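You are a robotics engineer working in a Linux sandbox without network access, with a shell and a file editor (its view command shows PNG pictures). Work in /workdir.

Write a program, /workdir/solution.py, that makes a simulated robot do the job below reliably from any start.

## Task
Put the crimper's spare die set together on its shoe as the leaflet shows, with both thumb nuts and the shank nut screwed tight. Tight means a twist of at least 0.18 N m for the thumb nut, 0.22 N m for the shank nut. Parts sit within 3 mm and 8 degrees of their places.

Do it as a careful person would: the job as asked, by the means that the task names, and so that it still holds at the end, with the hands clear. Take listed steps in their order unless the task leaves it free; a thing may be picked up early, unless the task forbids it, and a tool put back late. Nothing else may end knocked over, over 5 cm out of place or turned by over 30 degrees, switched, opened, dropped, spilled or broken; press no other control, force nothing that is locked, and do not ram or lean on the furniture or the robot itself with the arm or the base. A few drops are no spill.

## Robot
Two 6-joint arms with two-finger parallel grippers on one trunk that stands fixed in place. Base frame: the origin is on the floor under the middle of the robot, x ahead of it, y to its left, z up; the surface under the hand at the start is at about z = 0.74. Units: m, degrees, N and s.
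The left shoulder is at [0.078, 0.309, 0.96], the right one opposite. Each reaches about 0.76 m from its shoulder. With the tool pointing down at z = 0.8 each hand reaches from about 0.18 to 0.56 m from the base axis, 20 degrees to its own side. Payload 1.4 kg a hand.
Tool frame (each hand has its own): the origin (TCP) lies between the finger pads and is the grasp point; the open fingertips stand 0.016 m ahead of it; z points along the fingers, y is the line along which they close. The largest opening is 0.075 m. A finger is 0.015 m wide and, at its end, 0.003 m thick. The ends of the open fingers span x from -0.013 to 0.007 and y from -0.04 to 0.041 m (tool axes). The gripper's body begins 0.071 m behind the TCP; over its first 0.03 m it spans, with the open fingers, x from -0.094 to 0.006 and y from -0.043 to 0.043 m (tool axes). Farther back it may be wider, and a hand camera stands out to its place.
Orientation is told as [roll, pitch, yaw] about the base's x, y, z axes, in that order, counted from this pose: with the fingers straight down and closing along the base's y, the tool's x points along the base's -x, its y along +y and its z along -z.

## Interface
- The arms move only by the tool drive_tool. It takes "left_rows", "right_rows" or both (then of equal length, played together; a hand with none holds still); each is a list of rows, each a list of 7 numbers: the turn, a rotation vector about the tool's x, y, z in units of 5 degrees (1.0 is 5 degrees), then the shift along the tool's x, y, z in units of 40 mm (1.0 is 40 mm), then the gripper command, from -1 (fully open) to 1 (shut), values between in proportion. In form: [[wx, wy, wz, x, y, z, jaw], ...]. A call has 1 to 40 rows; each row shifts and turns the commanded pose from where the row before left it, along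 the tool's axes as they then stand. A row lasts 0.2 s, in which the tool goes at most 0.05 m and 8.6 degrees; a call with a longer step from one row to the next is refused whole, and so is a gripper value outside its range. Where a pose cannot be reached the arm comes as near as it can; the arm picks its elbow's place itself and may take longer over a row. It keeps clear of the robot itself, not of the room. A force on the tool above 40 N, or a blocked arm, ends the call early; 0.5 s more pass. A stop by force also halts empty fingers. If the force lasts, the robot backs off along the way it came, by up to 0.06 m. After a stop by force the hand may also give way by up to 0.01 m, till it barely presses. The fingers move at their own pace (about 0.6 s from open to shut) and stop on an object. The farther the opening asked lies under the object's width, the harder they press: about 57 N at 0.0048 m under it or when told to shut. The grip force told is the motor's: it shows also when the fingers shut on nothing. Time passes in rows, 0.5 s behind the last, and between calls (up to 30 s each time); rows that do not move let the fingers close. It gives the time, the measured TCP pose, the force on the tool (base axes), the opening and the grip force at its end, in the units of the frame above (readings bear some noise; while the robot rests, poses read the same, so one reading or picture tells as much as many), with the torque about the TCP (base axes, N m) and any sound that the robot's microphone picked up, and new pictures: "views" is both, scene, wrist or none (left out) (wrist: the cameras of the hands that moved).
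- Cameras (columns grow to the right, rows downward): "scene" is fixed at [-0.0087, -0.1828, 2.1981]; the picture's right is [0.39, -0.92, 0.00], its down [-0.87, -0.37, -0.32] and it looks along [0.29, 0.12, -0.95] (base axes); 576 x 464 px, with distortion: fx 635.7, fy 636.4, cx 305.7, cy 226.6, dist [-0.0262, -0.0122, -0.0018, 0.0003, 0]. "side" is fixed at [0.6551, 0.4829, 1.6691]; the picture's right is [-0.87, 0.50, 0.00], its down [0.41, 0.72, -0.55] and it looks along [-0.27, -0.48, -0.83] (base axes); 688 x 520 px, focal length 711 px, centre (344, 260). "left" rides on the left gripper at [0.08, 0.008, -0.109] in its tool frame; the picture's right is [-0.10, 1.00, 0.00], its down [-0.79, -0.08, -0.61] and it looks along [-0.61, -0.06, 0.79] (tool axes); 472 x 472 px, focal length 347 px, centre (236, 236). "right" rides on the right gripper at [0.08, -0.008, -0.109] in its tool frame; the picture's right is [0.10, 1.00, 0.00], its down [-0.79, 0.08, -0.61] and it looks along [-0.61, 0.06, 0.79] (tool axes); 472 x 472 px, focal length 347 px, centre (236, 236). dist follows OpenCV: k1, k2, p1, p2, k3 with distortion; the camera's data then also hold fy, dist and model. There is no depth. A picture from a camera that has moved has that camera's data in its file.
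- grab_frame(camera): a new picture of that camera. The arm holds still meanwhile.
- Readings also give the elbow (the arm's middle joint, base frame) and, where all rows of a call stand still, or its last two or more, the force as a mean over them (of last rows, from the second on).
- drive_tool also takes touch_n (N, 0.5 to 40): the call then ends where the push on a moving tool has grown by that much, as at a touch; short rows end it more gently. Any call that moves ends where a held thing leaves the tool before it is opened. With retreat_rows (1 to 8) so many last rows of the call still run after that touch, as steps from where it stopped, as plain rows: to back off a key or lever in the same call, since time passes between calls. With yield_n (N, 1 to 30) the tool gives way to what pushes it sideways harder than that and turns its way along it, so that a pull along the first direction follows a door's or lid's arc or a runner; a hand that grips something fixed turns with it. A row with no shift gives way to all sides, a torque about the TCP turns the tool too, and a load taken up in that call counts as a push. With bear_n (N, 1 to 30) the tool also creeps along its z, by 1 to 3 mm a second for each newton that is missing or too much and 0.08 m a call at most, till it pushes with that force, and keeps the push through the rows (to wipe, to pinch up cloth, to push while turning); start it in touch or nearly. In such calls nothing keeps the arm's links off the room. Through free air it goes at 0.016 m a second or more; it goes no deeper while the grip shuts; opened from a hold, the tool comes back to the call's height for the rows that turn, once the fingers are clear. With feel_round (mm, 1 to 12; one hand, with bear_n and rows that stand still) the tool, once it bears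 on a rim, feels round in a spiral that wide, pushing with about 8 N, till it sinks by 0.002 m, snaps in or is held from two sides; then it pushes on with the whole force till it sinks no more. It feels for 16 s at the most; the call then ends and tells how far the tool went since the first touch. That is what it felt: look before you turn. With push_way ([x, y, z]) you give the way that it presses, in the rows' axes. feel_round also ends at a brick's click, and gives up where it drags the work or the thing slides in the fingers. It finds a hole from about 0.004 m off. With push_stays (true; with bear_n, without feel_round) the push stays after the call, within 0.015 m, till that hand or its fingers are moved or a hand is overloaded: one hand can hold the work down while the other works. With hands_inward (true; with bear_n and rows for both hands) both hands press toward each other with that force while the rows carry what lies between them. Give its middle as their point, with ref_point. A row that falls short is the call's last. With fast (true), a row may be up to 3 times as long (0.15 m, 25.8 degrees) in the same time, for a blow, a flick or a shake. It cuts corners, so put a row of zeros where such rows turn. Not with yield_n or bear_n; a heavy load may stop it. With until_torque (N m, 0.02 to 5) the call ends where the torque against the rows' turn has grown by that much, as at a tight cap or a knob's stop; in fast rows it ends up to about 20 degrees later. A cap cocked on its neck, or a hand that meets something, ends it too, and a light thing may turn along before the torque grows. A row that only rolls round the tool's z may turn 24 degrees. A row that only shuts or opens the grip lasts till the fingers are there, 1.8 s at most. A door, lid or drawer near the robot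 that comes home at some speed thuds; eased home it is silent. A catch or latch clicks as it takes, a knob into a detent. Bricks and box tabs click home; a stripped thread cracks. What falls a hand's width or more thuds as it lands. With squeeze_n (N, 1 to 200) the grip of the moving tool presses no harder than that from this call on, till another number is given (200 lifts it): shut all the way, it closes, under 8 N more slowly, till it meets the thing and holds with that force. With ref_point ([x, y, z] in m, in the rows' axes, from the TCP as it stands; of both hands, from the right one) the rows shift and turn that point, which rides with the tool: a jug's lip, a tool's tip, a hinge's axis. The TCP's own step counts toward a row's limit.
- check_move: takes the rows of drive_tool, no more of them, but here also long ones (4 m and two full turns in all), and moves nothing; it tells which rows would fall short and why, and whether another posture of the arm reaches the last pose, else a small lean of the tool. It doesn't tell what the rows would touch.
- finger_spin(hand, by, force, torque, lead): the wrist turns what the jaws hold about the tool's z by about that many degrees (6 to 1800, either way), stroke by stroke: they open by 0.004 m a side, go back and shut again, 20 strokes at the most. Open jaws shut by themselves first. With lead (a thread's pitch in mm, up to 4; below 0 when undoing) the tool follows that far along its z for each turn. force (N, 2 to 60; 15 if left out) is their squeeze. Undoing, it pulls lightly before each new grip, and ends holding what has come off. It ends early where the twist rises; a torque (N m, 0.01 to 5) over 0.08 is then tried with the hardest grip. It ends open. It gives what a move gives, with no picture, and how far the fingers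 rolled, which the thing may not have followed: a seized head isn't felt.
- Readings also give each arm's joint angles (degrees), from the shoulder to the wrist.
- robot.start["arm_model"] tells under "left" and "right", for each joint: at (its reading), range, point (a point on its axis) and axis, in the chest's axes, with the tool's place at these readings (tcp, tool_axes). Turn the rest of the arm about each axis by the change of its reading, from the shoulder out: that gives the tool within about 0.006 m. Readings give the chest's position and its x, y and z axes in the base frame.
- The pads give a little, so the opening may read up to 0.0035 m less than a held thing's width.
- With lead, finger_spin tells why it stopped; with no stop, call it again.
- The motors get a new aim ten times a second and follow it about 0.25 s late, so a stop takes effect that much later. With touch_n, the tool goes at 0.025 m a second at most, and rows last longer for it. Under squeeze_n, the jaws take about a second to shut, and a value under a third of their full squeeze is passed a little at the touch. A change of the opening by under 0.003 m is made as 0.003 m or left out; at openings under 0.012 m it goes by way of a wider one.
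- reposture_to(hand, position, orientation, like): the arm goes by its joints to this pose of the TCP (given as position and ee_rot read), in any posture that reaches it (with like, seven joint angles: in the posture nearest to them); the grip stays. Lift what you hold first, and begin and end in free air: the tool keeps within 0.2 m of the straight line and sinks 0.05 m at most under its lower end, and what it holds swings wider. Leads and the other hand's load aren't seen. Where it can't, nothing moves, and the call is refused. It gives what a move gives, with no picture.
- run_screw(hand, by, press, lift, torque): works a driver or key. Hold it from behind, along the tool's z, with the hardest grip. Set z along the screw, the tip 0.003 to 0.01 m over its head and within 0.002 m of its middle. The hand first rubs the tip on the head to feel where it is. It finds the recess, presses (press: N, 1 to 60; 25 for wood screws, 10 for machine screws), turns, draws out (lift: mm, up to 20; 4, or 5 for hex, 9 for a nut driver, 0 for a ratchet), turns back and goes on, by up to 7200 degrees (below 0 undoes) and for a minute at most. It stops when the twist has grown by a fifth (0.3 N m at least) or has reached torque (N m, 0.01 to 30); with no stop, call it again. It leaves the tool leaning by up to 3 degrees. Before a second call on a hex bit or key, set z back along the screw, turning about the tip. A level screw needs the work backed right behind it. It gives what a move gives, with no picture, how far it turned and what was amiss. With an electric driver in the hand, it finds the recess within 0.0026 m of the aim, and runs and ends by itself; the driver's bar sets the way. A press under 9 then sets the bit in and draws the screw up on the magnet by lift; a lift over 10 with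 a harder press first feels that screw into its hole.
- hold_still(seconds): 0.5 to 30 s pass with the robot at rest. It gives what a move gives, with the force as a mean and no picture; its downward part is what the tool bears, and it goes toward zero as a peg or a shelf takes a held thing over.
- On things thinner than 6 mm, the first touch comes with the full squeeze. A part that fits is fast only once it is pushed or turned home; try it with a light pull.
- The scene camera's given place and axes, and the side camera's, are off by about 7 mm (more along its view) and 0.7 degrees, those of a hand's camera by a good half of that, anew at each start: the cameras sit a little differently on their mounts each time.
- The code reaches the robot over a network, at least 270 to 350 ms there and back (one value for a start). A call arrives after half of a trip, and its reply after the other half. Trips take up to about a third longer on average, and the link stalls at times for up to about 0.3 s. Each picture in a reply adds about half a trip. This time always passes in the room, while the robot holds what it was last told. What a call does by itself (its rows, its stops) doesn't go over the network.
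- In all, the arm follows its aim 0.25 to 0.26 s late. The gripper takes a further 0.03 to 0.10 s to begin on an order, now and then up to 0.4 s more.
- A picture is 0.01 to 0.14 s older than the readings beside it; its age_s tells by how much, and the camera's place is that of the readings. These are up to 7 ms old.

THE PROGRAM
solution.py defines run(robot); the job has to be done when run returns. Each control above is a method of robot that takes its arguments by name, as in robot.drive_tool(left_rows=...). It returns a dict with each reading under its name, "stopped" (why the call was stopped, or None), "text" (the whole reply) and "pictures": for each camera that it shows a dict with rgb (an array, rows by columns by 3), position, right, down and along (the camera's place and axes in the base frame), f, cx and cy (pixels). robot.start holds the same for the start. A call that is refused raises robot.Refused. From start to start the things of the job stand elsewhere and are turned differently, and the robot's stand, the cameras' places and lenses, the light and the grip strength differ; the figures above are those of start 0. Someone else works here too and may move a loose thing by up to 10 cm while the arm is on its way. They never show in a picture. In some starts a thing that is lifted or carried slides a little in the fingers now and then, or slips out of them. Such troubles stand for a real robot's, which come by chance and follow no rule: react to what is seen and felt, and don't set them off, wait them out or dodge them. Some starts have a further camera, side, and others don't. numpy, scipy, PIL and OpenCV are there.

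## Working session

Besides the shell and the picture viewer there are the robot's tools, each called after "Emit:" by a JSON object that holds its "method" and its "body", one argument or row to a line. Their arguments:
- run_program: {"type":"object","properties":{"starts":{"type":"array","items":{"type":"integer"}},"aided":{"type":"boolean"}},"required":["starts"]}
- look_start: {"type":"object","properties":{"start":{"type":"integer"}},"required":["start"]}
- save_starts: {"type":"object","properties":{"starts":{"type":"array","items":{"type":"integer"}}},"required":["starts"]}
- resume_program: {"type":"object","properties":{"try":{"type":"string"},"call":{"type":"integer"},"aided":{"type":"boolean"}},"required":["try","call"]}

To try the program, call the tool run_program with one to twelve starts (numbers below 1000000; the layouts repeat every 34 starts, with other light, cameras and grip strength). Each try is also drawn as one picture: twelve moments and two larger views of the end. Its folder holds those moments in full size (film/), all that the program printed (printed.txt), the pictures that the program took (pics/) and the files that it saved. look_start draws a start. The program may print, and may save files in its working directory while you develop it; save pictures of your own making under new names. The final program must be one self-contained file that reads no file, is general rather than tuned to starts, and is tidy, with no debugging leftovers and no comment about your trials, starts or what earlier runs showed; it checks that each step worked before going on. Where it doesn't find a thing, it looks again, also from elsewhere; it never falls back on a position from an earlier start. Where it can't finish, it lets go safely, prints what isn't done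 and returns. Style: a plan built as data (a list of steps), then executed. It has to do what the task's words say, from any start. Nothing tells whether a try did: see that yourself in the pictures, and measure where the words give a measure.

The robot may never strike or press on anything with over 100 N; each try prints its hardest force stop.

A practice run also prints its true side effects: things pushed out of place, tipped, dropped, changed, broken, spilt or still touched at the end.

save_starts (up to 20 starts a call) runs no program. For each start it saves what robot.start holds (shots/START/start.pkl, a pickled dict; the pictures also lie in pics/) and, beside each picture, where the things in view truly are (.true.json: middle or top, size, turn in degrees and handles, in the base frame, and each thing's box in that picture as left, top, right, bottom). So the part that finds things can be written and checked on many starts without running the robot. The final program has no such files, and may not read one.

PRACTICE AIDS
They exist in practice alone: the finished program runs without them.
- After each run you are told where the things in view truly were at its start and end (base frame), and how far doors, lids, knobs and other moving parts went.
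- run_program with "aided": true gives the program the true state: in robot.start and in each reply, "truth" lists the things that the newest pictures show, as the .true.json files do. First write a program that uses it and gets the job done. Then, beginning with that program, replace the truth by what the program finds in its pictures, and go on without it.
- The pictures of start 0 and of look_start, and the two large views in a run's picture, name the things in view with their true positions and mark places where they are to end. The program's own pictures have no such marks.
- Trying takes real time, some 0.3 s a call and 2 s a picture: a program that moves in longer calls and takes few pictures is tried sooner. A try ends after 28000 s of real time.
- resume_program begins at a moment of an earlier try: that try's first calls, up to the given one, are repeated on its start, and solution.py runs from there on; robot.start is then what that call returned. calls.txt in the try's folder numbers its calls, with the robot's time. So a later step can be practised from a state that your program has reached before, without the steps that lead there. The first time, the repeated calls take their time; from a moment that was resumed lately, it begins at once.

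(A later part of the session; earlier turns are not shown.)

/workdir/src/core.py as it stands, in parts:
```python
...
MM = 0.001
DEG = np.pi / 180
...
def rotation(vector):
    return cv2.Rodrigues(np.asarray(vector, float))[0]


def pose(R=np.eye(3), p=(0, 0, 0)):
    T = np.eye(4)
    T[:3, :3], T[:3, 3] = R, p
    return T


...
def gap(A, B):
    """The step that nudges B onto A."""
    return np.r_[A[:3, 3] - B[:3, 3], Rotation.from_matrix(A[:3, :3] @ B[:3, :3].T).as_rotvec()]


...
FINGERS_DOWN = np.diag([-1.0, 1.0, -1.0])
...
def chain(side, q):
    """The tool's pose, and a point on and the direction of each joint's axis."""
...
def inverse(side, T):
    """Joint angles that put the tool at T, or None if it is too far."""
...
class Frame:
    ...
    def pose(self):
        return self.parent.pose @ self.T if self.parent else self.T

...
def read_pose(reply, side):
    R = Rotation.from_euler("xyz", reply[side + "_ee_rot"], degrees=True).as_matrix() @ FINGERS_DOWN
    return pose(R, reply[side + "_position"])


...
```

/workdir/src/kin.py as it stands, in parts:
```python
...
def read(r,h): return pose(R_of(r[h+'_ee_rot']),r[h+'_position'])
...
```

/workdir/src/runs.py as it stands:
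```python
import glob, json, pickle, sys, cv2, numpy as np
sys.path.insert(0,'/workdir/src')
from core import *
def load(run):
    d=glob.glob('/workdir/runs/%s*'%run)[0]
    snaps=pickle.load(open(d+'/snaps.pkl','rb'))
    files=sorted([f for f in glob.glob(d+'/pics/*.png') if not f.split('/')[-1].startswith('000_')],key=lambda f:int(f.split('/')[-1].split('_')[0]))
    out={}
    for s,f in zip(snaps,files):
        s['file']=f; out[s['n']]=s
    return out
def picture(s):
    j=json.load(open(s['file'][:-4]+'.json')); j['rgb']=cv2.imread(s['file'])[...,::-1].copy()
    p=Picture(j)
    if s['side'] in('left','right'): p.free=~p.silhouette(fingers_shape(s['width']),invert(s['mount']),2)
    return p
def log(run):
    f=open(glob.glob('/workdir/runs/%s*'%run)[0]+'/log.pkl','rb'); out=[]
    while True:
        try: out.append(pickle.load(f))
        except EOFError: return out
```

Emit:
{"method": "run_program", "body": {
  "starts": [0,8,29],
  "aided": true
}}

```text
start 0: the program ran to its end; ended at 287 s after 142 calls; force stops 0; side effects: none; picture: runs/008_start0/film.png
truly, at the start (base frame, m): die block middle [0.33, -0.025, 0.751], turned -141.0 degrees; die clamp middle [0.293, -0.155, 0.745], turned 105.0 degrees; guide pillar middle [0.374, 0.202, 0.794], turned -85.0 degrees; die spring middle [0.651, 0.165, 0.762], turned 100.0 degrees; die clamp middle [0.252, -0.231, 0.745], turned -107.0 degrees; guide pillar middle [0.381, 0.112, 0.794], turned -85.0 degrees; die spring middle [0.455, 0.068, 0.762], turned 119.0 degrees; strip stop pin middle [0.434, 0.267, 0.753], turned 73.0 degrees; punch plate middle [0.528, -0.388, 0.763], turned 100.0 degrees; curling punch middle [0.255, -0.007, 0.763], turned -169.0 degrees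; thumb nut middle [0.351, -0.1, 0.747], turned -93.0 degrees; thumb nut middle [0.386, -0.542, 0.747], turned 0.0 degrees; shank nut middle [0.254, -0.439, 0.757], turned -132.0 degrees; die parts board middle [0.372, -0.345, 0.744], turned -90.0 degrees; pin holder middle [0.338, 0.154, 0.754], turned -85.0 degrees; plate rest middle [0.529, -0.329, 0.747], turned -86.0 degrees
truly, at the end (base frame, m): die block middle [0.33, -0.025, 0.751], turned -141.0 degrees; die clamp middle [0.293, -0.155, 0.745], turned 105.0 degrees; guide pillar middle [0.374, 0.202, 0.794], turned -85.0 degrees; die spring middle [0.651, 0.165, 0.762], turned 100.0 degrees; die clamp middle [0.252, -0.231, 0.745], turned -107.0 degrees; guide pillar middle [0.381, 0.112, 0.794], turned -85.0 degrees; die spring middle [0.455, 0.068, 0.762], turned 119.0 degrees; strip stop pin middle [0.434, 0.267, 0.753], turned 73.0 degrees; punch plate middle [0.528, -0.388, 0.763], turned 100.0 degrees; curling punch middle [0.255, -0.007, 0.763], turned -169.0 degrees; thumb nut middle [0.351, -0.1, 0.747], turned -93.0 degrees; thumb nut middle [0.386, -0.542, 0.747], turned 0.0 degrees; shank nut middle [0.254, -0.439, 0.757], turned -132.0 degrees; die parts board middle [0.372, -0.345, 0.744], turned -90.0 degrees; plate rest middle [0.529, -0.329, 0.747], turned -86.0 degrees; pin holder middle [0.338, 0.154, 0.754], turned -85.0 degrees
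t: 1.4
left_position: [0.3605, 0.2014, 0.981]
left_ee_rot: [-0.2, -0.6, -20.2]
left_contact_force: [-0.5, -0.3, -1.1]
left_wrist_torque: [0.0, -0.04, -0.02]
left_width: 0.0751
left_grip_force: 0.2
left_joint angles: [18.3, 18.9, 0.0, 82.2, 78.3, 89.8, -1.8]
left_elbow: [0.1599, 0.2671, 1.21]
right_position: [0.2937, -0.1584, 0.9712]
right_ee_rot: [0.4, 0.1, 0.0]
right_contact_force: [0.5, 0.4, 0.2]
right_wrist_torque: [0.01, 0.0, 0.0]
right_width: 0.0751
right_grip_force: 0.1
right_joint angles: [26.9, 8.6, 0.0, 97.3, 74.0, 89.6, 26.9]
right_elbow: [0.1131, -0.273, 1.221]
chest position: [-0.0002, 0.0002, 0.9599]
chest axes: [[1.0, -0.0001, 0.0], [0.0001, 1.0, 0.0], [0.0, 0.0, 1.0]]
left [ 0.31 -0.56  0.42 -0.46 -0.22  0.51]
left [-0.22 -0.93  0.84  0.48  0.18 -0.62]
left [ 0.12  0.8  -0.49 -0.68  0.15  0.25]
t: 144.8
left_position: [0.2823, 0.4329, 0.9793]
left_ee_rot: [0.3, 0.0, 0.4]
left_contact_force: [-0.5, 0.3, 1.2]
left_wrist_torque: [0.02, 0.0, -0.03]
left_width: 0.0751
left_grip_force: 0.0
left_joint angles: [-26.5, 5.4, 0.0, 99.1, 75.4, 90.3, -26.0]
left_elbow: [0.1001, 0.32, 1.223]
right_position: [0.3586, -0.1994, 0.9805]
right_ee_rot: [-0.1, -0.4, 19.9]
right_contact_force: [-0.4, 0.3, 0.0]
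right_wrist_torque: [-0.03, 0.01, -0.04]
right_width: 0.0751
right_grip_force: 0.2
right_joint angles: [18.8, 18.8, 0.0, 82.4, 78.4, 90.0, -1.1]
right_elbow: [0.1599, -0.2661, 1.2101]
chest position: [-0.0002, 0.0002, 0.9599]
chest axes: [[1.0, 0.0, 0.0], [0.0, 1.0, 0.0], [0.0, 0.0, 1.0]]
right [ 0.19 -0.65  0.69 -0.44 -0.09  0.29]
right [ 0.28 -0.82  0.39  0.82 -0.36  0.23]
right [-0.06  0.89 -0.61 -0.78 -0.14 -0.1 ]

start 8: the program ran to its end; ended at 294 s after 142 calls; force stops 0; side effects: none; picture: runs/008_start8/film.png
truly, at the start (base frame, m): die block middle [0.284, -0.272, 0.757], turned 111.0 degrees; die clamp middle [0.28, -0.152, 0.745], turned -160.0 degrees; guide pillar middle [0.536, 0.275, 0.794], turned -87.0 degrees; die spring middle [0.514, 0.04, 0.762], turned 20.0 degrees; die clamp middle [0.398, -0.497, 0.745], turned 40.0 degrees; guide pillar middle [0.541, 0.185, 0.794], turned -87.0 degrees; die spring middle [0.34, -0.004, 0.762], turned 127.0 degrees; strip stop pin middle [0.502, -0.005, 0.747], turned -76.0 degrees; punch plate middle [0.518, -0.185, 0.757], turned -102.0 degrees; curling punch middle [0.43, 0.175, 0.763], turned -173.0 degrees; thumb nut middle [0.567, -0.447, 0.747], turned 8.0 degrees; thumb nut middle [0.278, -0.425, 0.747], turned 117.0 degrees; shank nut middle [0.35, -0.113, 0.757], turned -100.0 degrees; die parts board middle [0.372, -0.345, 0.744], turned -90.0 degrees; pin holder middle [0.499, 0.227, 0.754], turned -87.0 degrees; plate rest middle [0.535, -0.322, 0.747], turned -89.0 degrees
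truly, at the end (base frame, m): die block middle [0.284, -0.272, 0.757], turned 111.0 degrees; die clamp middle [0.28, -0.152, 0.745], turned -160.0 degrees; guide pillar middle [0.536, 0.275, 0.794], turned -87.0 degrees; die spring middle [0.514, 0.04, 0.762], turned 20.0 degrees; die clamp middle [0.398, -0.497, 0.745], turned 40.0 degrees; guide pillar middle [0.541, 0.185, 0.794], turned -87.0 degrees; die spring middle [0.34, -0.004, 0.762], turned 127.0 degrees; strip stop pin middle [0.502, -0.005, 0.747], turned -76.0 degrees; punch plate middle [0.518, -0.185, 0.757], turned -102.0 degrees; curling punch middle [0.43, 0.175, 0.763], turned -173.0 degrees; thumb nut middle [0.567, -0.447, 0.747], turned 8.0 degrees; thumb nut middle [0.278, -0.425, 0.747], turned 117.0 degrees; shank nut middle [0.35, -0.113, 0.757], turned -100.0 degrees; die parts board middle [0.372, -0.345, 0.744], turned -90.0 degrees; plate rest middle [0.535, -0.322, 0.747], turned -89.0 degrees; pin holder middle [0.499, 0.227, 0.754], turned -87.0 degrees
t: 1.1
left_position: [0.3604, 0.1991, 0.9807]
left_ee_rot: [0.0, -0.8, -20.0]
left_contact_force: [0.8, 0.3, 0.7]
left_wrist_torque: [0.0, 0.01, 0.02]
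left_width: 0.075
left_grip_force: 0.0
left_joint angles: [18.7, 18.9, 0.0, 82.2, 78.1, 90.0, -1.3]
left_elbow: [0.1599, 0.2661, 1.21]
right_position: [0.344, -0.1932, 0.972]
right_ee_rot: [0.5, -0.1, 0.1]
right_contact_force: [-0.1, 0.3, 0.5]
right_wrist_torque: [-0.02, -0.01, 0.02]
right_width: 0.075
right_grip_force: 0.0
right_joint angles: [17.8, 15.8, 0.0, 88.4, 75.5, 89.6, 17.8]
right_elbow: [0.1469, -0.272, 1.214]
chest position: [0.0, 0.0, 0.96]
chest axes: [[1.0, 0.0, 0.0], [0.0, 1.0, 0.0], [0.0, 0.0, 1.0]]
left [-0.11 -0.61  0.53 -0.72 -0.02 -0.11]
left [-0.28 -0.84  0.49  0.23  0.34 -0.25]
left [ 0.17  1.02 -0.7  -0.49  0.33  0.48]
t: 148.1
left_position: [0.2806, 0.4326, 0.979]
left_ee_rot: [0.1, 0.1, 0.5]
left_contact_force: [1.5, 0.5, -0.2]
left_wrist_torque: [0.0, 0.01, 0.02]
left_width: 0.075
left_grip_force: 0.1
left_joint angles: [-26.6, 5.3, 0.0, 99.3, 75.4, 90.1, -26.0]
left_elbow: [0.1, 0.3199, 1.2229]
right_position: [0.3589, -0.2016, 0.9816]
right_ee_rot: [0.2, -0.4, 19.3]
right_contact_force: [-1.0, -0.4, -0.7]
right_wrist_torque: [0.03, -0.02, 0.01]
right_width: 0.075
right_grip_force: 0.1
right_joint angles: [18.3, 18.8, 0.0, 82.3, 78.6, 89.8, -1.0]
right_elbow: [0.16, -0.2671, 1.21]
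chest position: [0.0, 0.0, 0.96]
chest axes: [[1.0, 0.0, 0.0], [0.0, 1.0, 0.0], [0.0, 0.0, 1.0]]
right [-0.37 -0.73  0.55 -0.21  0.21  0.33]
right [ 0.33 -1.2   1.11 -0.52 -0.39  0.39]
right [-0.19  0.67 -0.42 -0.86 -0.15 -0.34]

start 29: the program ran to its end; ended at 287 s after 142 calls; force stops 0; side effects: none; picture: runs/008_start29/film.png
truly, at the start (base frame, m): die block middle [0.342, -0.045, 0.751], turned -156.0 degrees; die clamp middle [0.429, -0.217, 0.753], turned -79.0 degrees; guide pillar middle [0.395, 0.278, 0.794], turned -97.0 degrees; die spring middle [0.475, 0.401, 0.762], turned -138.0 degrees; die clamp middle [0.262, -0.365, 0.745], turned -132.0 degrees; guide pillar middle [0.384, 0.189, 0.794], turned -97.0 degrees; die spring middle [0.487, 0.229, 0.762], turned 52.0 degrees; strip stop pin middle [0.625, 0.287, 0.753], turned -139.0 degrees; punch plate middle [0.276, -0.028, 0.75], turned -92.0 degrees; curling punch middle [0.338, 0.103, 0.763], turned 145.0 degrees; thumb nut middle [0.351, 0.057, 0.747], turned -9.0 degrees; thumb nut middle [0.535, 0.017, 0.747], turned -5.0 degrees; shank nut middle [0.272, -0.158, 0.757], turned 87.0 degrees; pin holder middle [0.35, 0.238, 0.754], turned -97.0 degrees; die parts board middle [0.372, -0.245, 0.744], turned -90.0 degrees; plate rest middle [0.517, -0.245, 0.747], turned -90.0 degrees
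truly, at the end (base frame, m): die block middle [0.342, -0.045, 0.751], turned -156.0 degrees; die clamp middle [0.429, -0.217, 0.753], turned -79.0 degrees; guide pillar middle [0.395, 0.278, 0.794], turned -97.0 degrees; die spring middle [0.475, 0.401, 0.762], turned -138.0 degrees; die clamp middle [0.262, -0.365, 0.745], turned -132.0 degrees; guide pillar middle [0.384, 0.189, 0.794], turned -97.0 degrees; die spring middle [0.487, 0.229, 0.762], turned 52.0 degrees; strip stop pin middle [0.625, 0.287, 0.753], turned -139.0 degrees; punch plate middle [0.276, -0.028, 0.75], turned -92.0 degrees; curling punch middle [0.338, 0.103, 0.763], turned 145.0 degrees; thumb nut middle [0.351, 0.057, 0.747], turned -9.0 degrees; thumb nut middle [0.535, 0.017, 0.747], turned -5.0 degrees; shank nut middle [0.272, -0.158, 0.757], turned 87.0 degrees; pin holder middle [0.35, 0.238, 0.754], turned -97.0 degrees; die parts board middle [0.372, -0.245, 0.744], turned -90.0 degrees; plate rest middle [0.517, -0.245, 0.747], turned -90.0 degrees
t: 1.1
left_position: [0.3594, 0.2022, 0.9807]
left_ee_rot: [0.1, -0.3, -19.3]
left_contact_force: [-1.6, 0.7, -0.7]
left_wrist_torque: [-0.02, -0.04, 0.01]
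left_width: 0.0751
left_grip_force: 0.3
left_joint angles: [18.3, 18.9, 0.0, 82.2, 78.6, 90.1, -1.0]
left_elbow: [0.1599, 0.2668, 1.21]
right_position: [0.2659, -0.0662, 0.9713]
right_ee_rot: [0.2, -0.3, 0.3]
right_contact_force: [0.1, -0.1, 0.4]
right_wrist_torque: [0.01, -0.01, 0.0]
right_width: 0.0751
right_grip_force: 0.0
right_joint angles: [43.2, 15.0, 0.0, 89.4, 75.2, 90.1, 42.8]
right_elbow: [0.1249, -0.2391, 1.215]
chest position: [0.0002, -0.0, 0.9602]
chest axes: [[1.0, 0.0, 0.0], [0.0, 1.0, 0.0], [0.0, 0.0, 1.0]]
left [ 0.34 -0.58  0.57 -0.29  0.09 -0.36]
left [-0.19 -0.57  0.13  0.73  0.16 -0.42]
left [ 0.18  0.65 -0.2  -0.91  0.19  0.32]
t: 144.5
left_position: [0.2819, 0.4324, 0.9791]
left_ee_rot: [0.2, 0.0, 0.6]
left_contact_force: [0.1, 0.2, 0.2]
left_wrist_torque: [0.02, -0.01, -0.03]
left_width: 0.0751
left_grip_force: 0.1
left_joint angles: [-26.5, 5.4, 0.0, 99.2, 75.4, 90.1, -25.9]
left_elbow: [0.1, 0.3201, 1.223]
right_position: [0.3606, -0.1999, 0.9801]
right_ee_rot: [-0.4, -0.8, 19.5]
right_contact_force: [1.0, 0.3, 0.0]
right_wrist_torque: [0.03, -0.03, -0.02]
right_width: 0.0751
right_grip_force: 0.1
right_joint angles: [18.7, 18.9, 0.0, 82.3, 78.0, 90.4, -0.8]
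right_elbow: [0.1601, -0.2661, 1.21]
chest position: [0.0002, -0.0, 0.9602]
chest axes: [[1.0, 0.0, 0.0], [0.0, 1.0, 0.0], [0.0, 0.0, 1.0]]
right [ 0.1  -0.64  0.71 -0.87 -0.39  0.6 ]
right [ 0.25 -1.08  0.99 -0.02 -0.27  0.31]
right [ 0.02  0.53 -0.17 -1.01 -0.08 -0.23]
```

```bash
cd /workdir; cat > tmp/s1.py <<'E'
import sys; sys.path.insert(0,'/workdir/src')
from runs import *
np.set_printoptions(linewidth=200,suppress=True,precision=2)
ALL=[]
for run in ('008_start0','008_start8','008_start29'):
    L=log(run); aim={}; D=[]; seg=0
    for name,kw,r in L:
        if name=='reposture_to':
            side=kw['hand']; aim[side]=pose(Rotation.from_euler('xyz',kw['orientation'],degrees=True).as_matrix()@FINGERS_DOWN,kw['position']); seg+=1; prev=inverse(side,read_pose(r,side))
        elif name=='drive_tool':
            for row in kw[side+'_rows']: aim[side]=aim[side]@pose(rotation(np.array(row[:3])*5*DEG),np.array(row[3:6])*.04)
            q=inverse(side,read_pose(r,side)); qc=inverse(side,aim[side]); T,pts,ax=chain(side,q)
            F=np.array(r[side+'_mean force']); M=np.array(r[side+'_wrist_torque'])
            tau=np.cross(ax,T[:3,3]-pts)@F+ax@M
            D.append((seg,(qc-q)/DEG,(q-prev)/DEG,tau,q/DEG)); prev=q
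        elif name=='hold_still': print('creep',(inverse(side,read_pose(r,side))-prev)/DEG)
    ALL+=D
    for sg in sorted({d[0] for d in D}):
        e=np.array([d[1] for d in D if d[0]==sg]); dq=np.array([d[2] for d in D if d[0]==sg])
        up=np.array([np.median(e[dq[:,j]>.15,j]) for j in range(6)]); dn=np.array([np.median(e[dq[:,j]<-.15,j]) for j in range(6)])
        sd=np.array([np.std(np.where(dq[:,j]>0,e[:,j]-up[j],e[:,j]-dn[j])[abs(dq[:,j])>.15]) for j in range(6)])
        print(run,sg,'half',(up-dn)/2,'mid',(up+dn)/2,'sd',sd)
    e=np.array([d[1] for d in D]); tau=np.array([d[3] for d in D]); sg=np.array([d[0] for d in D])
    for s in set(sg): e[sg==s]-=e[sg==s].mean(0); tau[sg==s]-=tau[sg==s].mean(0)
    print('K',-(e*tau).sum(0)/(e*e).sum(0)/DEG)
for d in ALL[22:44]: print(d[1],d[2])
E
python tmp/s1.py
```

```text
creep [-0.03 -0.   -0.02  0.02  0.   -0.03]
creep [-0.03 -0.03  0.02  0.01  0.   -0.03]
008_start0 1 half [0.28 0.73 0.54 0.35 0.35 0.2 ] mid [-0.03 -0.06 -0.12 -0.08  0.02 -0.14] sd [0.1  0.3  0.33 0.21 0.17 0.18]
008_start0 2 half [0.24 0.49 0.01 0.03 0.31 0.38] mid [-0.01 -0.17 -0.08 -0.11 -0.   -0.08] sd [0.11 0.51 0.39 0.28 0.19 0.17]
008_start0 3 half [0.24 0.71 0.33 0.21 0.32 0.26] mid [ 0.05 -0.25 -0.06 -0.04  0.03  0.06] sd [0.06 0.16 0.25 0.18 0.11 0.16]
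008_start0 5 half [0.18 0.74 0.38 0.29 0.37 0.2 ] mid [-0.02 -0.14  0.01 -0.04  0.05 -0.13] sd [0.11 0.11 0.22 0.21 0.11 0.18]
008_start0 6 half [0.2  0.88 0.14 0.26 0.29 0.27] mid [ 0.   -0.08 -0.14  0.01  0.08  0.03] sd [0.07 0.37 0.37 0.27 0.12 0.11]
008_start0 7 half [0.21 0.86 0.31 0.28 0.38 0.22] mid [ 0.   -0.21 -0.23  0.    0.01 -0.08] sd [0.1  0.33 0.34 0.28 0.15 0.16]
K [10.41  0.04 19.73 -1.28  0.16  2.09]
creep [-0.06 -0.03  0.07 -0.04 -0.01  0.04]
creep [-0.05 -0.   -0.04  0.04  0.01 -0.05]
008_start8 1 half [0.22 0.63 0.32 0.33 0.38 0.3 ] mid [-0.02 -0.08 -0.14  0.01  0.06 -0.05] sd [0.14 0.07 0.21 0.23 0.14 0.2 ]
008_start8 2 half [0.25 0.79 0.   0.1  0.26 0.46] mid [ 0.04 -0.05 -0.29 -0.09 -0.07  0.04] sd [0.11 0.26 0.54 0.52 0.12 0.11]
008_start8 3 half [0.24 0.46 0.41 0.37 0.33 0.29] mid [-0.   -0.16  0.12 -0.13  0.05  0.09] sd [0.1  0.28 0.47 0.32 0.16 0.16]
008_start8 5 half [0.23 0.66 0.39 0.27 0.36 0.3 ] mid [ 0.03 -0.22  0.02 -0.04  0.11 -0.09] sd [0.11 0.24 0.22 0.14 0.15 0.11]
008_start8 6 half [0.29 0.71 0.25 0.3  0.37 0.36] mid [-0.02 -0.41  0.29 -0.27  0.03  0.01] sd [0.1  0.47 0.63 0.38 0.14 0.12]
008_start8 7 half [0.25 0.77 0.36 0.14 0.32 0.32] mid [ 0.02 -0.06 -0.19 -0.05 -0.04  0.08] sd [0.1  0.11 0.3  0.22 0.17 0.12]
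K [11.83 -1.99 12.6  -0.81  0.43  1.22]
creep [-0.06 -0.07  0.06 -0.08  0.04  0.05]
creep [-0.03 -0.03  0.04 -0.02  0.   -0.03]
008_start29 1 half [0.22 0.68 0.25 0.32 0.33 0.28] mid [-0.03 -0.16  0.04  0.01  0.14 -0.06] sd [0.12 0.14 0.22 0.22 0.17 0.15]
008_start29 2 half [0.2  0.71 0.59 0.03 0.33 0.44] mid [ 0.04 -0.27 -0.24 -0.2   0.01  0.03] sd [0.09 0.32 0.47 0.29 0.19 0.1 ]
008_start29 3 half [0.21 0.71 0.47 0.36 0.3  0.48] mid [ 0.02 -0.2  -0.06 -0.18 -0.03  0.1 ] sd [0.06 0.17 0.23 0.28 0.15 0.12]
008_start29 5 half [0.23 0.64 0.32 0.33 0.52 0.37] mid [ 0.05 -0.29 -0.11 -0.02  0.03 -0.06] sd [0.1  0.1  0.18 0.15 0.15 0.15]
008_start29 6 half [0.2  0.75 0.15 0.42 0.41 0.38] mid [ 0.01 -0.28 -0.1   0.01  0.01 -0.05] sd [0.08 0.44 0.41 0.38 0.11 0.13]
008_start29 7 half [0.22 0.8  0.31 0.17 0.49 0.48] mid [-0.04 -0.1  -0.16 -0.05 -0.01 -0.02] sd [0.11 0.18 0.31 0.2  0.25 0.09]
K [12.29 -1.61 19.01 -0.41  0.78  2.02]
[ 0.07  0.03  0.23  0.26 -0.22 -0.47] [-0.01  0.23  0.08 -0.44 -2.41 -0.7 ]
[ 0.33  0.8  -0.43 -0.29  0.31  0.45] [ 1.23  0.92 -1.45  0.25  2.58  1.57]
[ 0.24 -0.22  0.58 -0.37  0.42 -0.32] [ 0.08  0.38 -0.2  -0.31  0.81 -3.31]
[-0.44 -0.58 -0.27 -0.08 -0.31  0.43] [-0.84  0.03 -1.14  0.6  -1.83  3.92]
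[-0.25  0.48  0.07  0.36 -0.33 -0.28] [-0.17 -0.11  3.63 -0.36 -0.32 -2.86]
[ 0.25 -0.76 -0.68  0.02  0.22  0.5 ] [ 2.32  0.07 -2.11 -0.02  0.47  2.77]
[-0.18 -0.5  -0.06  0.14 -0.49  0.01] [-2.15 -0.07 -0.66  0.37 -0.55  0.21]
[ 0.2  -1.16 -0.08 -0.08  0.3  -0.45] [ 1.85 -1.65 -2.6   0.44  4.59 -2.03]
[-0.48  1.12 -0.07 -0.09 -0.38  0.02] [-3.48  0.89  2.42 -1.68 -3.67  1.83]
[ 0.31  0.34  0.56 -0.32 -0.07 -0.59] [ 0.48  0.32  0.37 -0.27 -0.26 -1.61]
[ 0.22 -1.32 -0.94  0.4   0.28  0.25] [ 0.71 -0.45  0.13  2.73  0.05  0.5 ]
[ 0.22  0.01  0.04 -0.18  0.6  -0.65] [ 0.75 -0.27  0.31 -0.96  0.18 -0.76]
[-0.21  0.58 -0.14 -0.34 -0.09  0.34] [-0.33  0.05  0.52 -0.48  0.27  0.75]
[ 0.02  0.68 -0.2  -0.23 -0.28  0.48] [ 0.02  0.15 -0.19  0.15 -0.06  0.11]
[ 0.02  0.3   0.38 -0.41  0.03  0.07] [ 0.25  0.64 -0.83  0.43 -0.56  0.66]
[ 0.23  0.63 -0.18  0.06 -0.2   0.29] [ 0.03 -0.08  0.3  -0.22 -0.02  0.03]
[ 0.4   0.89 -0.9   0.48 -0.44  0.47] [ 0.08 -0.01  0.48 -0.16 -0.02  0.08]
[ 0.15  0.61 -0.6   0.2  -0.18  0.21] [ 0.    0.03 -0.06  0.02 -0.    0.  ]
[-0.06  0.3   0.11 -0.25  0.11 -0.08] [-0.04  0.06 -0.46  0.2  -0.04  0.05]
[-0.14  0.08  0.26 -0.22  0.24 -0.27] [-0.17 -0.04  0.1  -0.28  0.12 -0.07]
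[-0.29 -0.05  0.3  -0.27  0.44 -0.25] [-0.1  -0.11  0.21 -0.2   0.05 -0.27]
[-0.38 -0.14 -0.52  0.29  0.61 -0.37] [-0.16 -0.16  1.07 -0.82  0.08 -0.13]
```

```bash
cd /workdir; cat > tmp/s2.py <<'E'
exec(open('tmp/s1.py').read().split('ALL=[]')[0])
import cv2
def series(run):
    L=log(run); aim={}; D=[]; seg=0
    for name,kw,r in L:
        if name=='reposture_to':
            side=kw['hand']; aim[side]=pose(Rotation.from_euler('xyz',kw['orientation'],degrees=True).as_matrix()@FINGERS_DOWN,kw['position']); seg+=1
        elif name=='drive_tool':
            for row in kw[side+'_rows']: aim[side]=aim[side]@pose(rotation(np.array(row[:3])*5*DEG),np.array(row[3:6])*.04)
            D.append((seg,inverse(side,aim[side])/DEG,inverse(side,read_pose(r,side))/DEG,gap(read_pose(r,side),aim[side]),r['t']))
    return D
for run,sg in (('008_start0',1),('008_start8',1),('008_start0',2),('008_start8',2)):
    D=[d for d in series(run) if d[0]==sg][11:]; q0=D[1][1]
    print(run,sg)
    for d in D: print('%.2f'%(d[1]-q0)[0],(d[2]-q0)*[1,1,-1,1,-1,1],d[3][:3]/MM,d[3][3:]/DEG)
E
python tmp/s2.py
```

```text
008_start0 1
0.35 [ 0.58  0.47  1.64 -0.35 -1.27 -0.32] [-0.52 -0.1  -0.06] [-0.71 -0.36  0.09]
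0.00 [ 0.34  0.27  0.47 -0.2  -0.39 -0.06] [3.6 1.9 0.2] [ 0.24 -0.51  0.4 ]
0.25 [ 0.38  0.41  0.5   0.1  -0.1  -0.02] [ 2.1   0.91 -0.  ] [ 0.25 -0.35  0.4 ]
0.50 [0.42 0.35 0.43 0.48 0.19 0.12] [-0.21  0.22  0.49] [ 0.27 -0.19  0.3 ]
0.75 [0.49 0.38 0.44 0.47 0.19 0.29] [-0.21 -0.08  0.59] [ 0.43 -0.5   0.19]
1.00 [0.83 0.4  0.49 0.52 0.89 0.53] [-0.51 -0.87  0.88] [-0.06 -0.57  0.3 ]
0.75 [0.83 0.43 0.52 0.53 0.89 0.53] [-0.11 -0.08  0.69] [-0.22 -0.26  0.3 ]
0.50 [0.6  0.42 0.49 0.5  0.78 0.7 ] [-0.11 -0.08  0.39] [-0.3   0.02 -0.1 ]
0.25 [0.51 0.44 0.55 0.52 0.39 0.51] [0.5  1.11 0.3 ] [-0.08  0.2   0.  ]
0.00 [0.34 0.41 0.51 0.41 0.39 0.44] [0.8 0.9 0. ] [-0.27  0.42 -0.1 ]
-0.25 [-0.05  0.31  0.22  0.01  0.1   0.05] [ 1.01 -0.01 -1.  ] [-0.22  0.45 -0.1 ]
008_start8 1
0.35 [ 0.39  0.6   2.01 -0.01 -1.38 -0.51] [-0.72 -1.    0.84] [-0.58 -0.3   0.09]
0.00 [ 0.2   0.48  0.49 -0.1  -0.4  -0.5 ] [ 3.   1.  -0.8] [ 0.34 -0.23  0.7 ]
0.25 [ 0.32  0.59  0.63  0.24 -0.1  -0.28] [ 1.9   0.41 -0.4 ] [ 0.32 -0.16  0.6 ]
0.50 [0.47 0.62 0.64 0.23 0.19 0.17] [ 1.79 -0.08 -0.31] [ 0.2  -0.37  0.3 ]
0.75 [0.54 0.59 0.61 0.23 0.39 0.54] [ 1.39 -0.78 -0.11] [ 0.18 -0.62 -0.  ]
1.00 [0.8  0.6  0.63 0.66 0.88 0.7 ] [-0.51 -0.87  0.48] [ 0.01 -0.38  0.1 ]
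0.75 [0.75 0.57 0.61 0.57 0.78 0.65] [ 0.09 -0.18  0.29] [-0.1 -0.2  0.1]
0.50 [0.63 0.5  0.47 0.5  0.78 0.63] [-0.11  0.02 -0.11] [-0.26  0.11  0.  ]
0.25 [0.38 0.52 0.49 0.49 0.38 0.38] [ 0.2   0.41 -0.3 ] [-0.05  0.29  0.  ]
0.00 [0.3  0.49 0.3  0.32 0.38 0.4 ] [ 0.3  0.8 -1.2] [-0.2   0.61 -0.1 ]
-0.25 [ 0.08  0.32 -0.14 -0.05  0.29  0.28] [ 0.01  0.69 -2.4 ] [-0.3  0.8 -0.2]
008_start0 2
0.77 [ 0.54 -0.64  0.38  0.82  0.18 -1.09] [-1.49 -2.99  0.04] [-0.16  0.17 -1.09]
0.00 [ 0.21 -0.58 -0.14  0.34 -0.09 -0.34] [-1.4  2.4  3.8] [-0.12 -0.06  0.55]
0.25 [ 0.23 -0.43  0.05  0.48 -0.03 -0.23] [-1.67  0.79  4.5 ] [-0.06 -0.23  0.54]
0.50 [0.48 0.2  0.88 0.91 0.53 0.43] [-0.64 -0.12  4.2 ] [-0.13 -0.24  0.03]
0.75 [0.52 0.12 0.57 0.69 0.55 0.46] [-0.99 -1.53  4.6 ] [-0.1  -0.49  0.12]
1.00 [0.6  0.11 0.1  0.52 0.56 0.53] [-1.94 -2.34  3.29] [ 0.03 -0.47  0.21]
0.75 [0.6  0.14 0.15 0.55 0.57 0.54] [-1.49 -0.63  2.2 ] [-0.   -0.21  0.12]
0.50 [0.56 0.2  0.61 0.75 0.61 0.58] [-0.64  0.48  2.9 ] [-0.1  -0.14 -0.07]
0.25 [0.39 0.17 0.51 0.47 0.49 0.52] [0.13 0.79 1.9 ] [-0.11 -0.1  -0.21]
-0.00 [0.29 0.05 0.3  0.27 0.44 0.25] [0.3 1.5 0.9] [-0.24  0.09 -0.15]
-0.25 [ 0.13 -0.11 -0.77 -0.54  0.36  0.12] [ 0.18  2.01 -3.8 ] [-0.23  0.44 -0.24]
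008_start8 2
0.77 [ 0.5  -1.27  0.06  0.61  0.02 -1.39] [-1.99 -2.99  3.94] [-0.31 -0.31 -0.79]
0.00 [ 0.2  -0.96 -0.32 -0.07 -0.01 -0.28] [-0.6  1.9  6.6] [-0.32 -0.63  0.45]
0.25 [ 0.22 -0.99 -0.85 -0.36 -0.02 -0.26] [-1.37  0.49  5.4 ] [-0.23 -0.7   0.54]
0.50 [ 0.47 -0.19  0.09  0.39  0.33 -0.11] [-1.14  0.08  3.8 ] [-0.25 -0.3   0.58]
0.75 [ 0.5  -0.12 -0.04  0.3   0.39  0.18] [-1.39 -1.33  3.7 ] [-0.1  -0.49  0.42]
1.00 [0.69 0.02 0.04 0.37 0.67 0.69] [-1.34 -1.84  3.99] [-0.04 -0.66  0.11]
0.75 [0.73 0.17 0.4  0.38 0.71 0.73] [ 0.21 -0.13  3.6 ] [-0.14 -0.59  0.02]
0.50 [0.63 0.19 0.45 0.4  0.66 0.64] [0.36 0.78 2.6 ] [-0.17 -0.33 -0.07]
0.25 [0.41 0.3  0.71 0.55 0.55 0.62] [0.53 0.79 1.8 ] [-0.11 -0.1  -0.31]
-0.00 [0.39 0.22 0.48 0.39 0.49 0.34] [0.7 2.3 0.3] [-0.21  0.18 -0.15]
-0.25 [ 0.19  0.21 -0.27 -0.06  0.37  0.18] [ 0.08  2.61 -4.4 ] [-0.13  0.72 -0.24]
```

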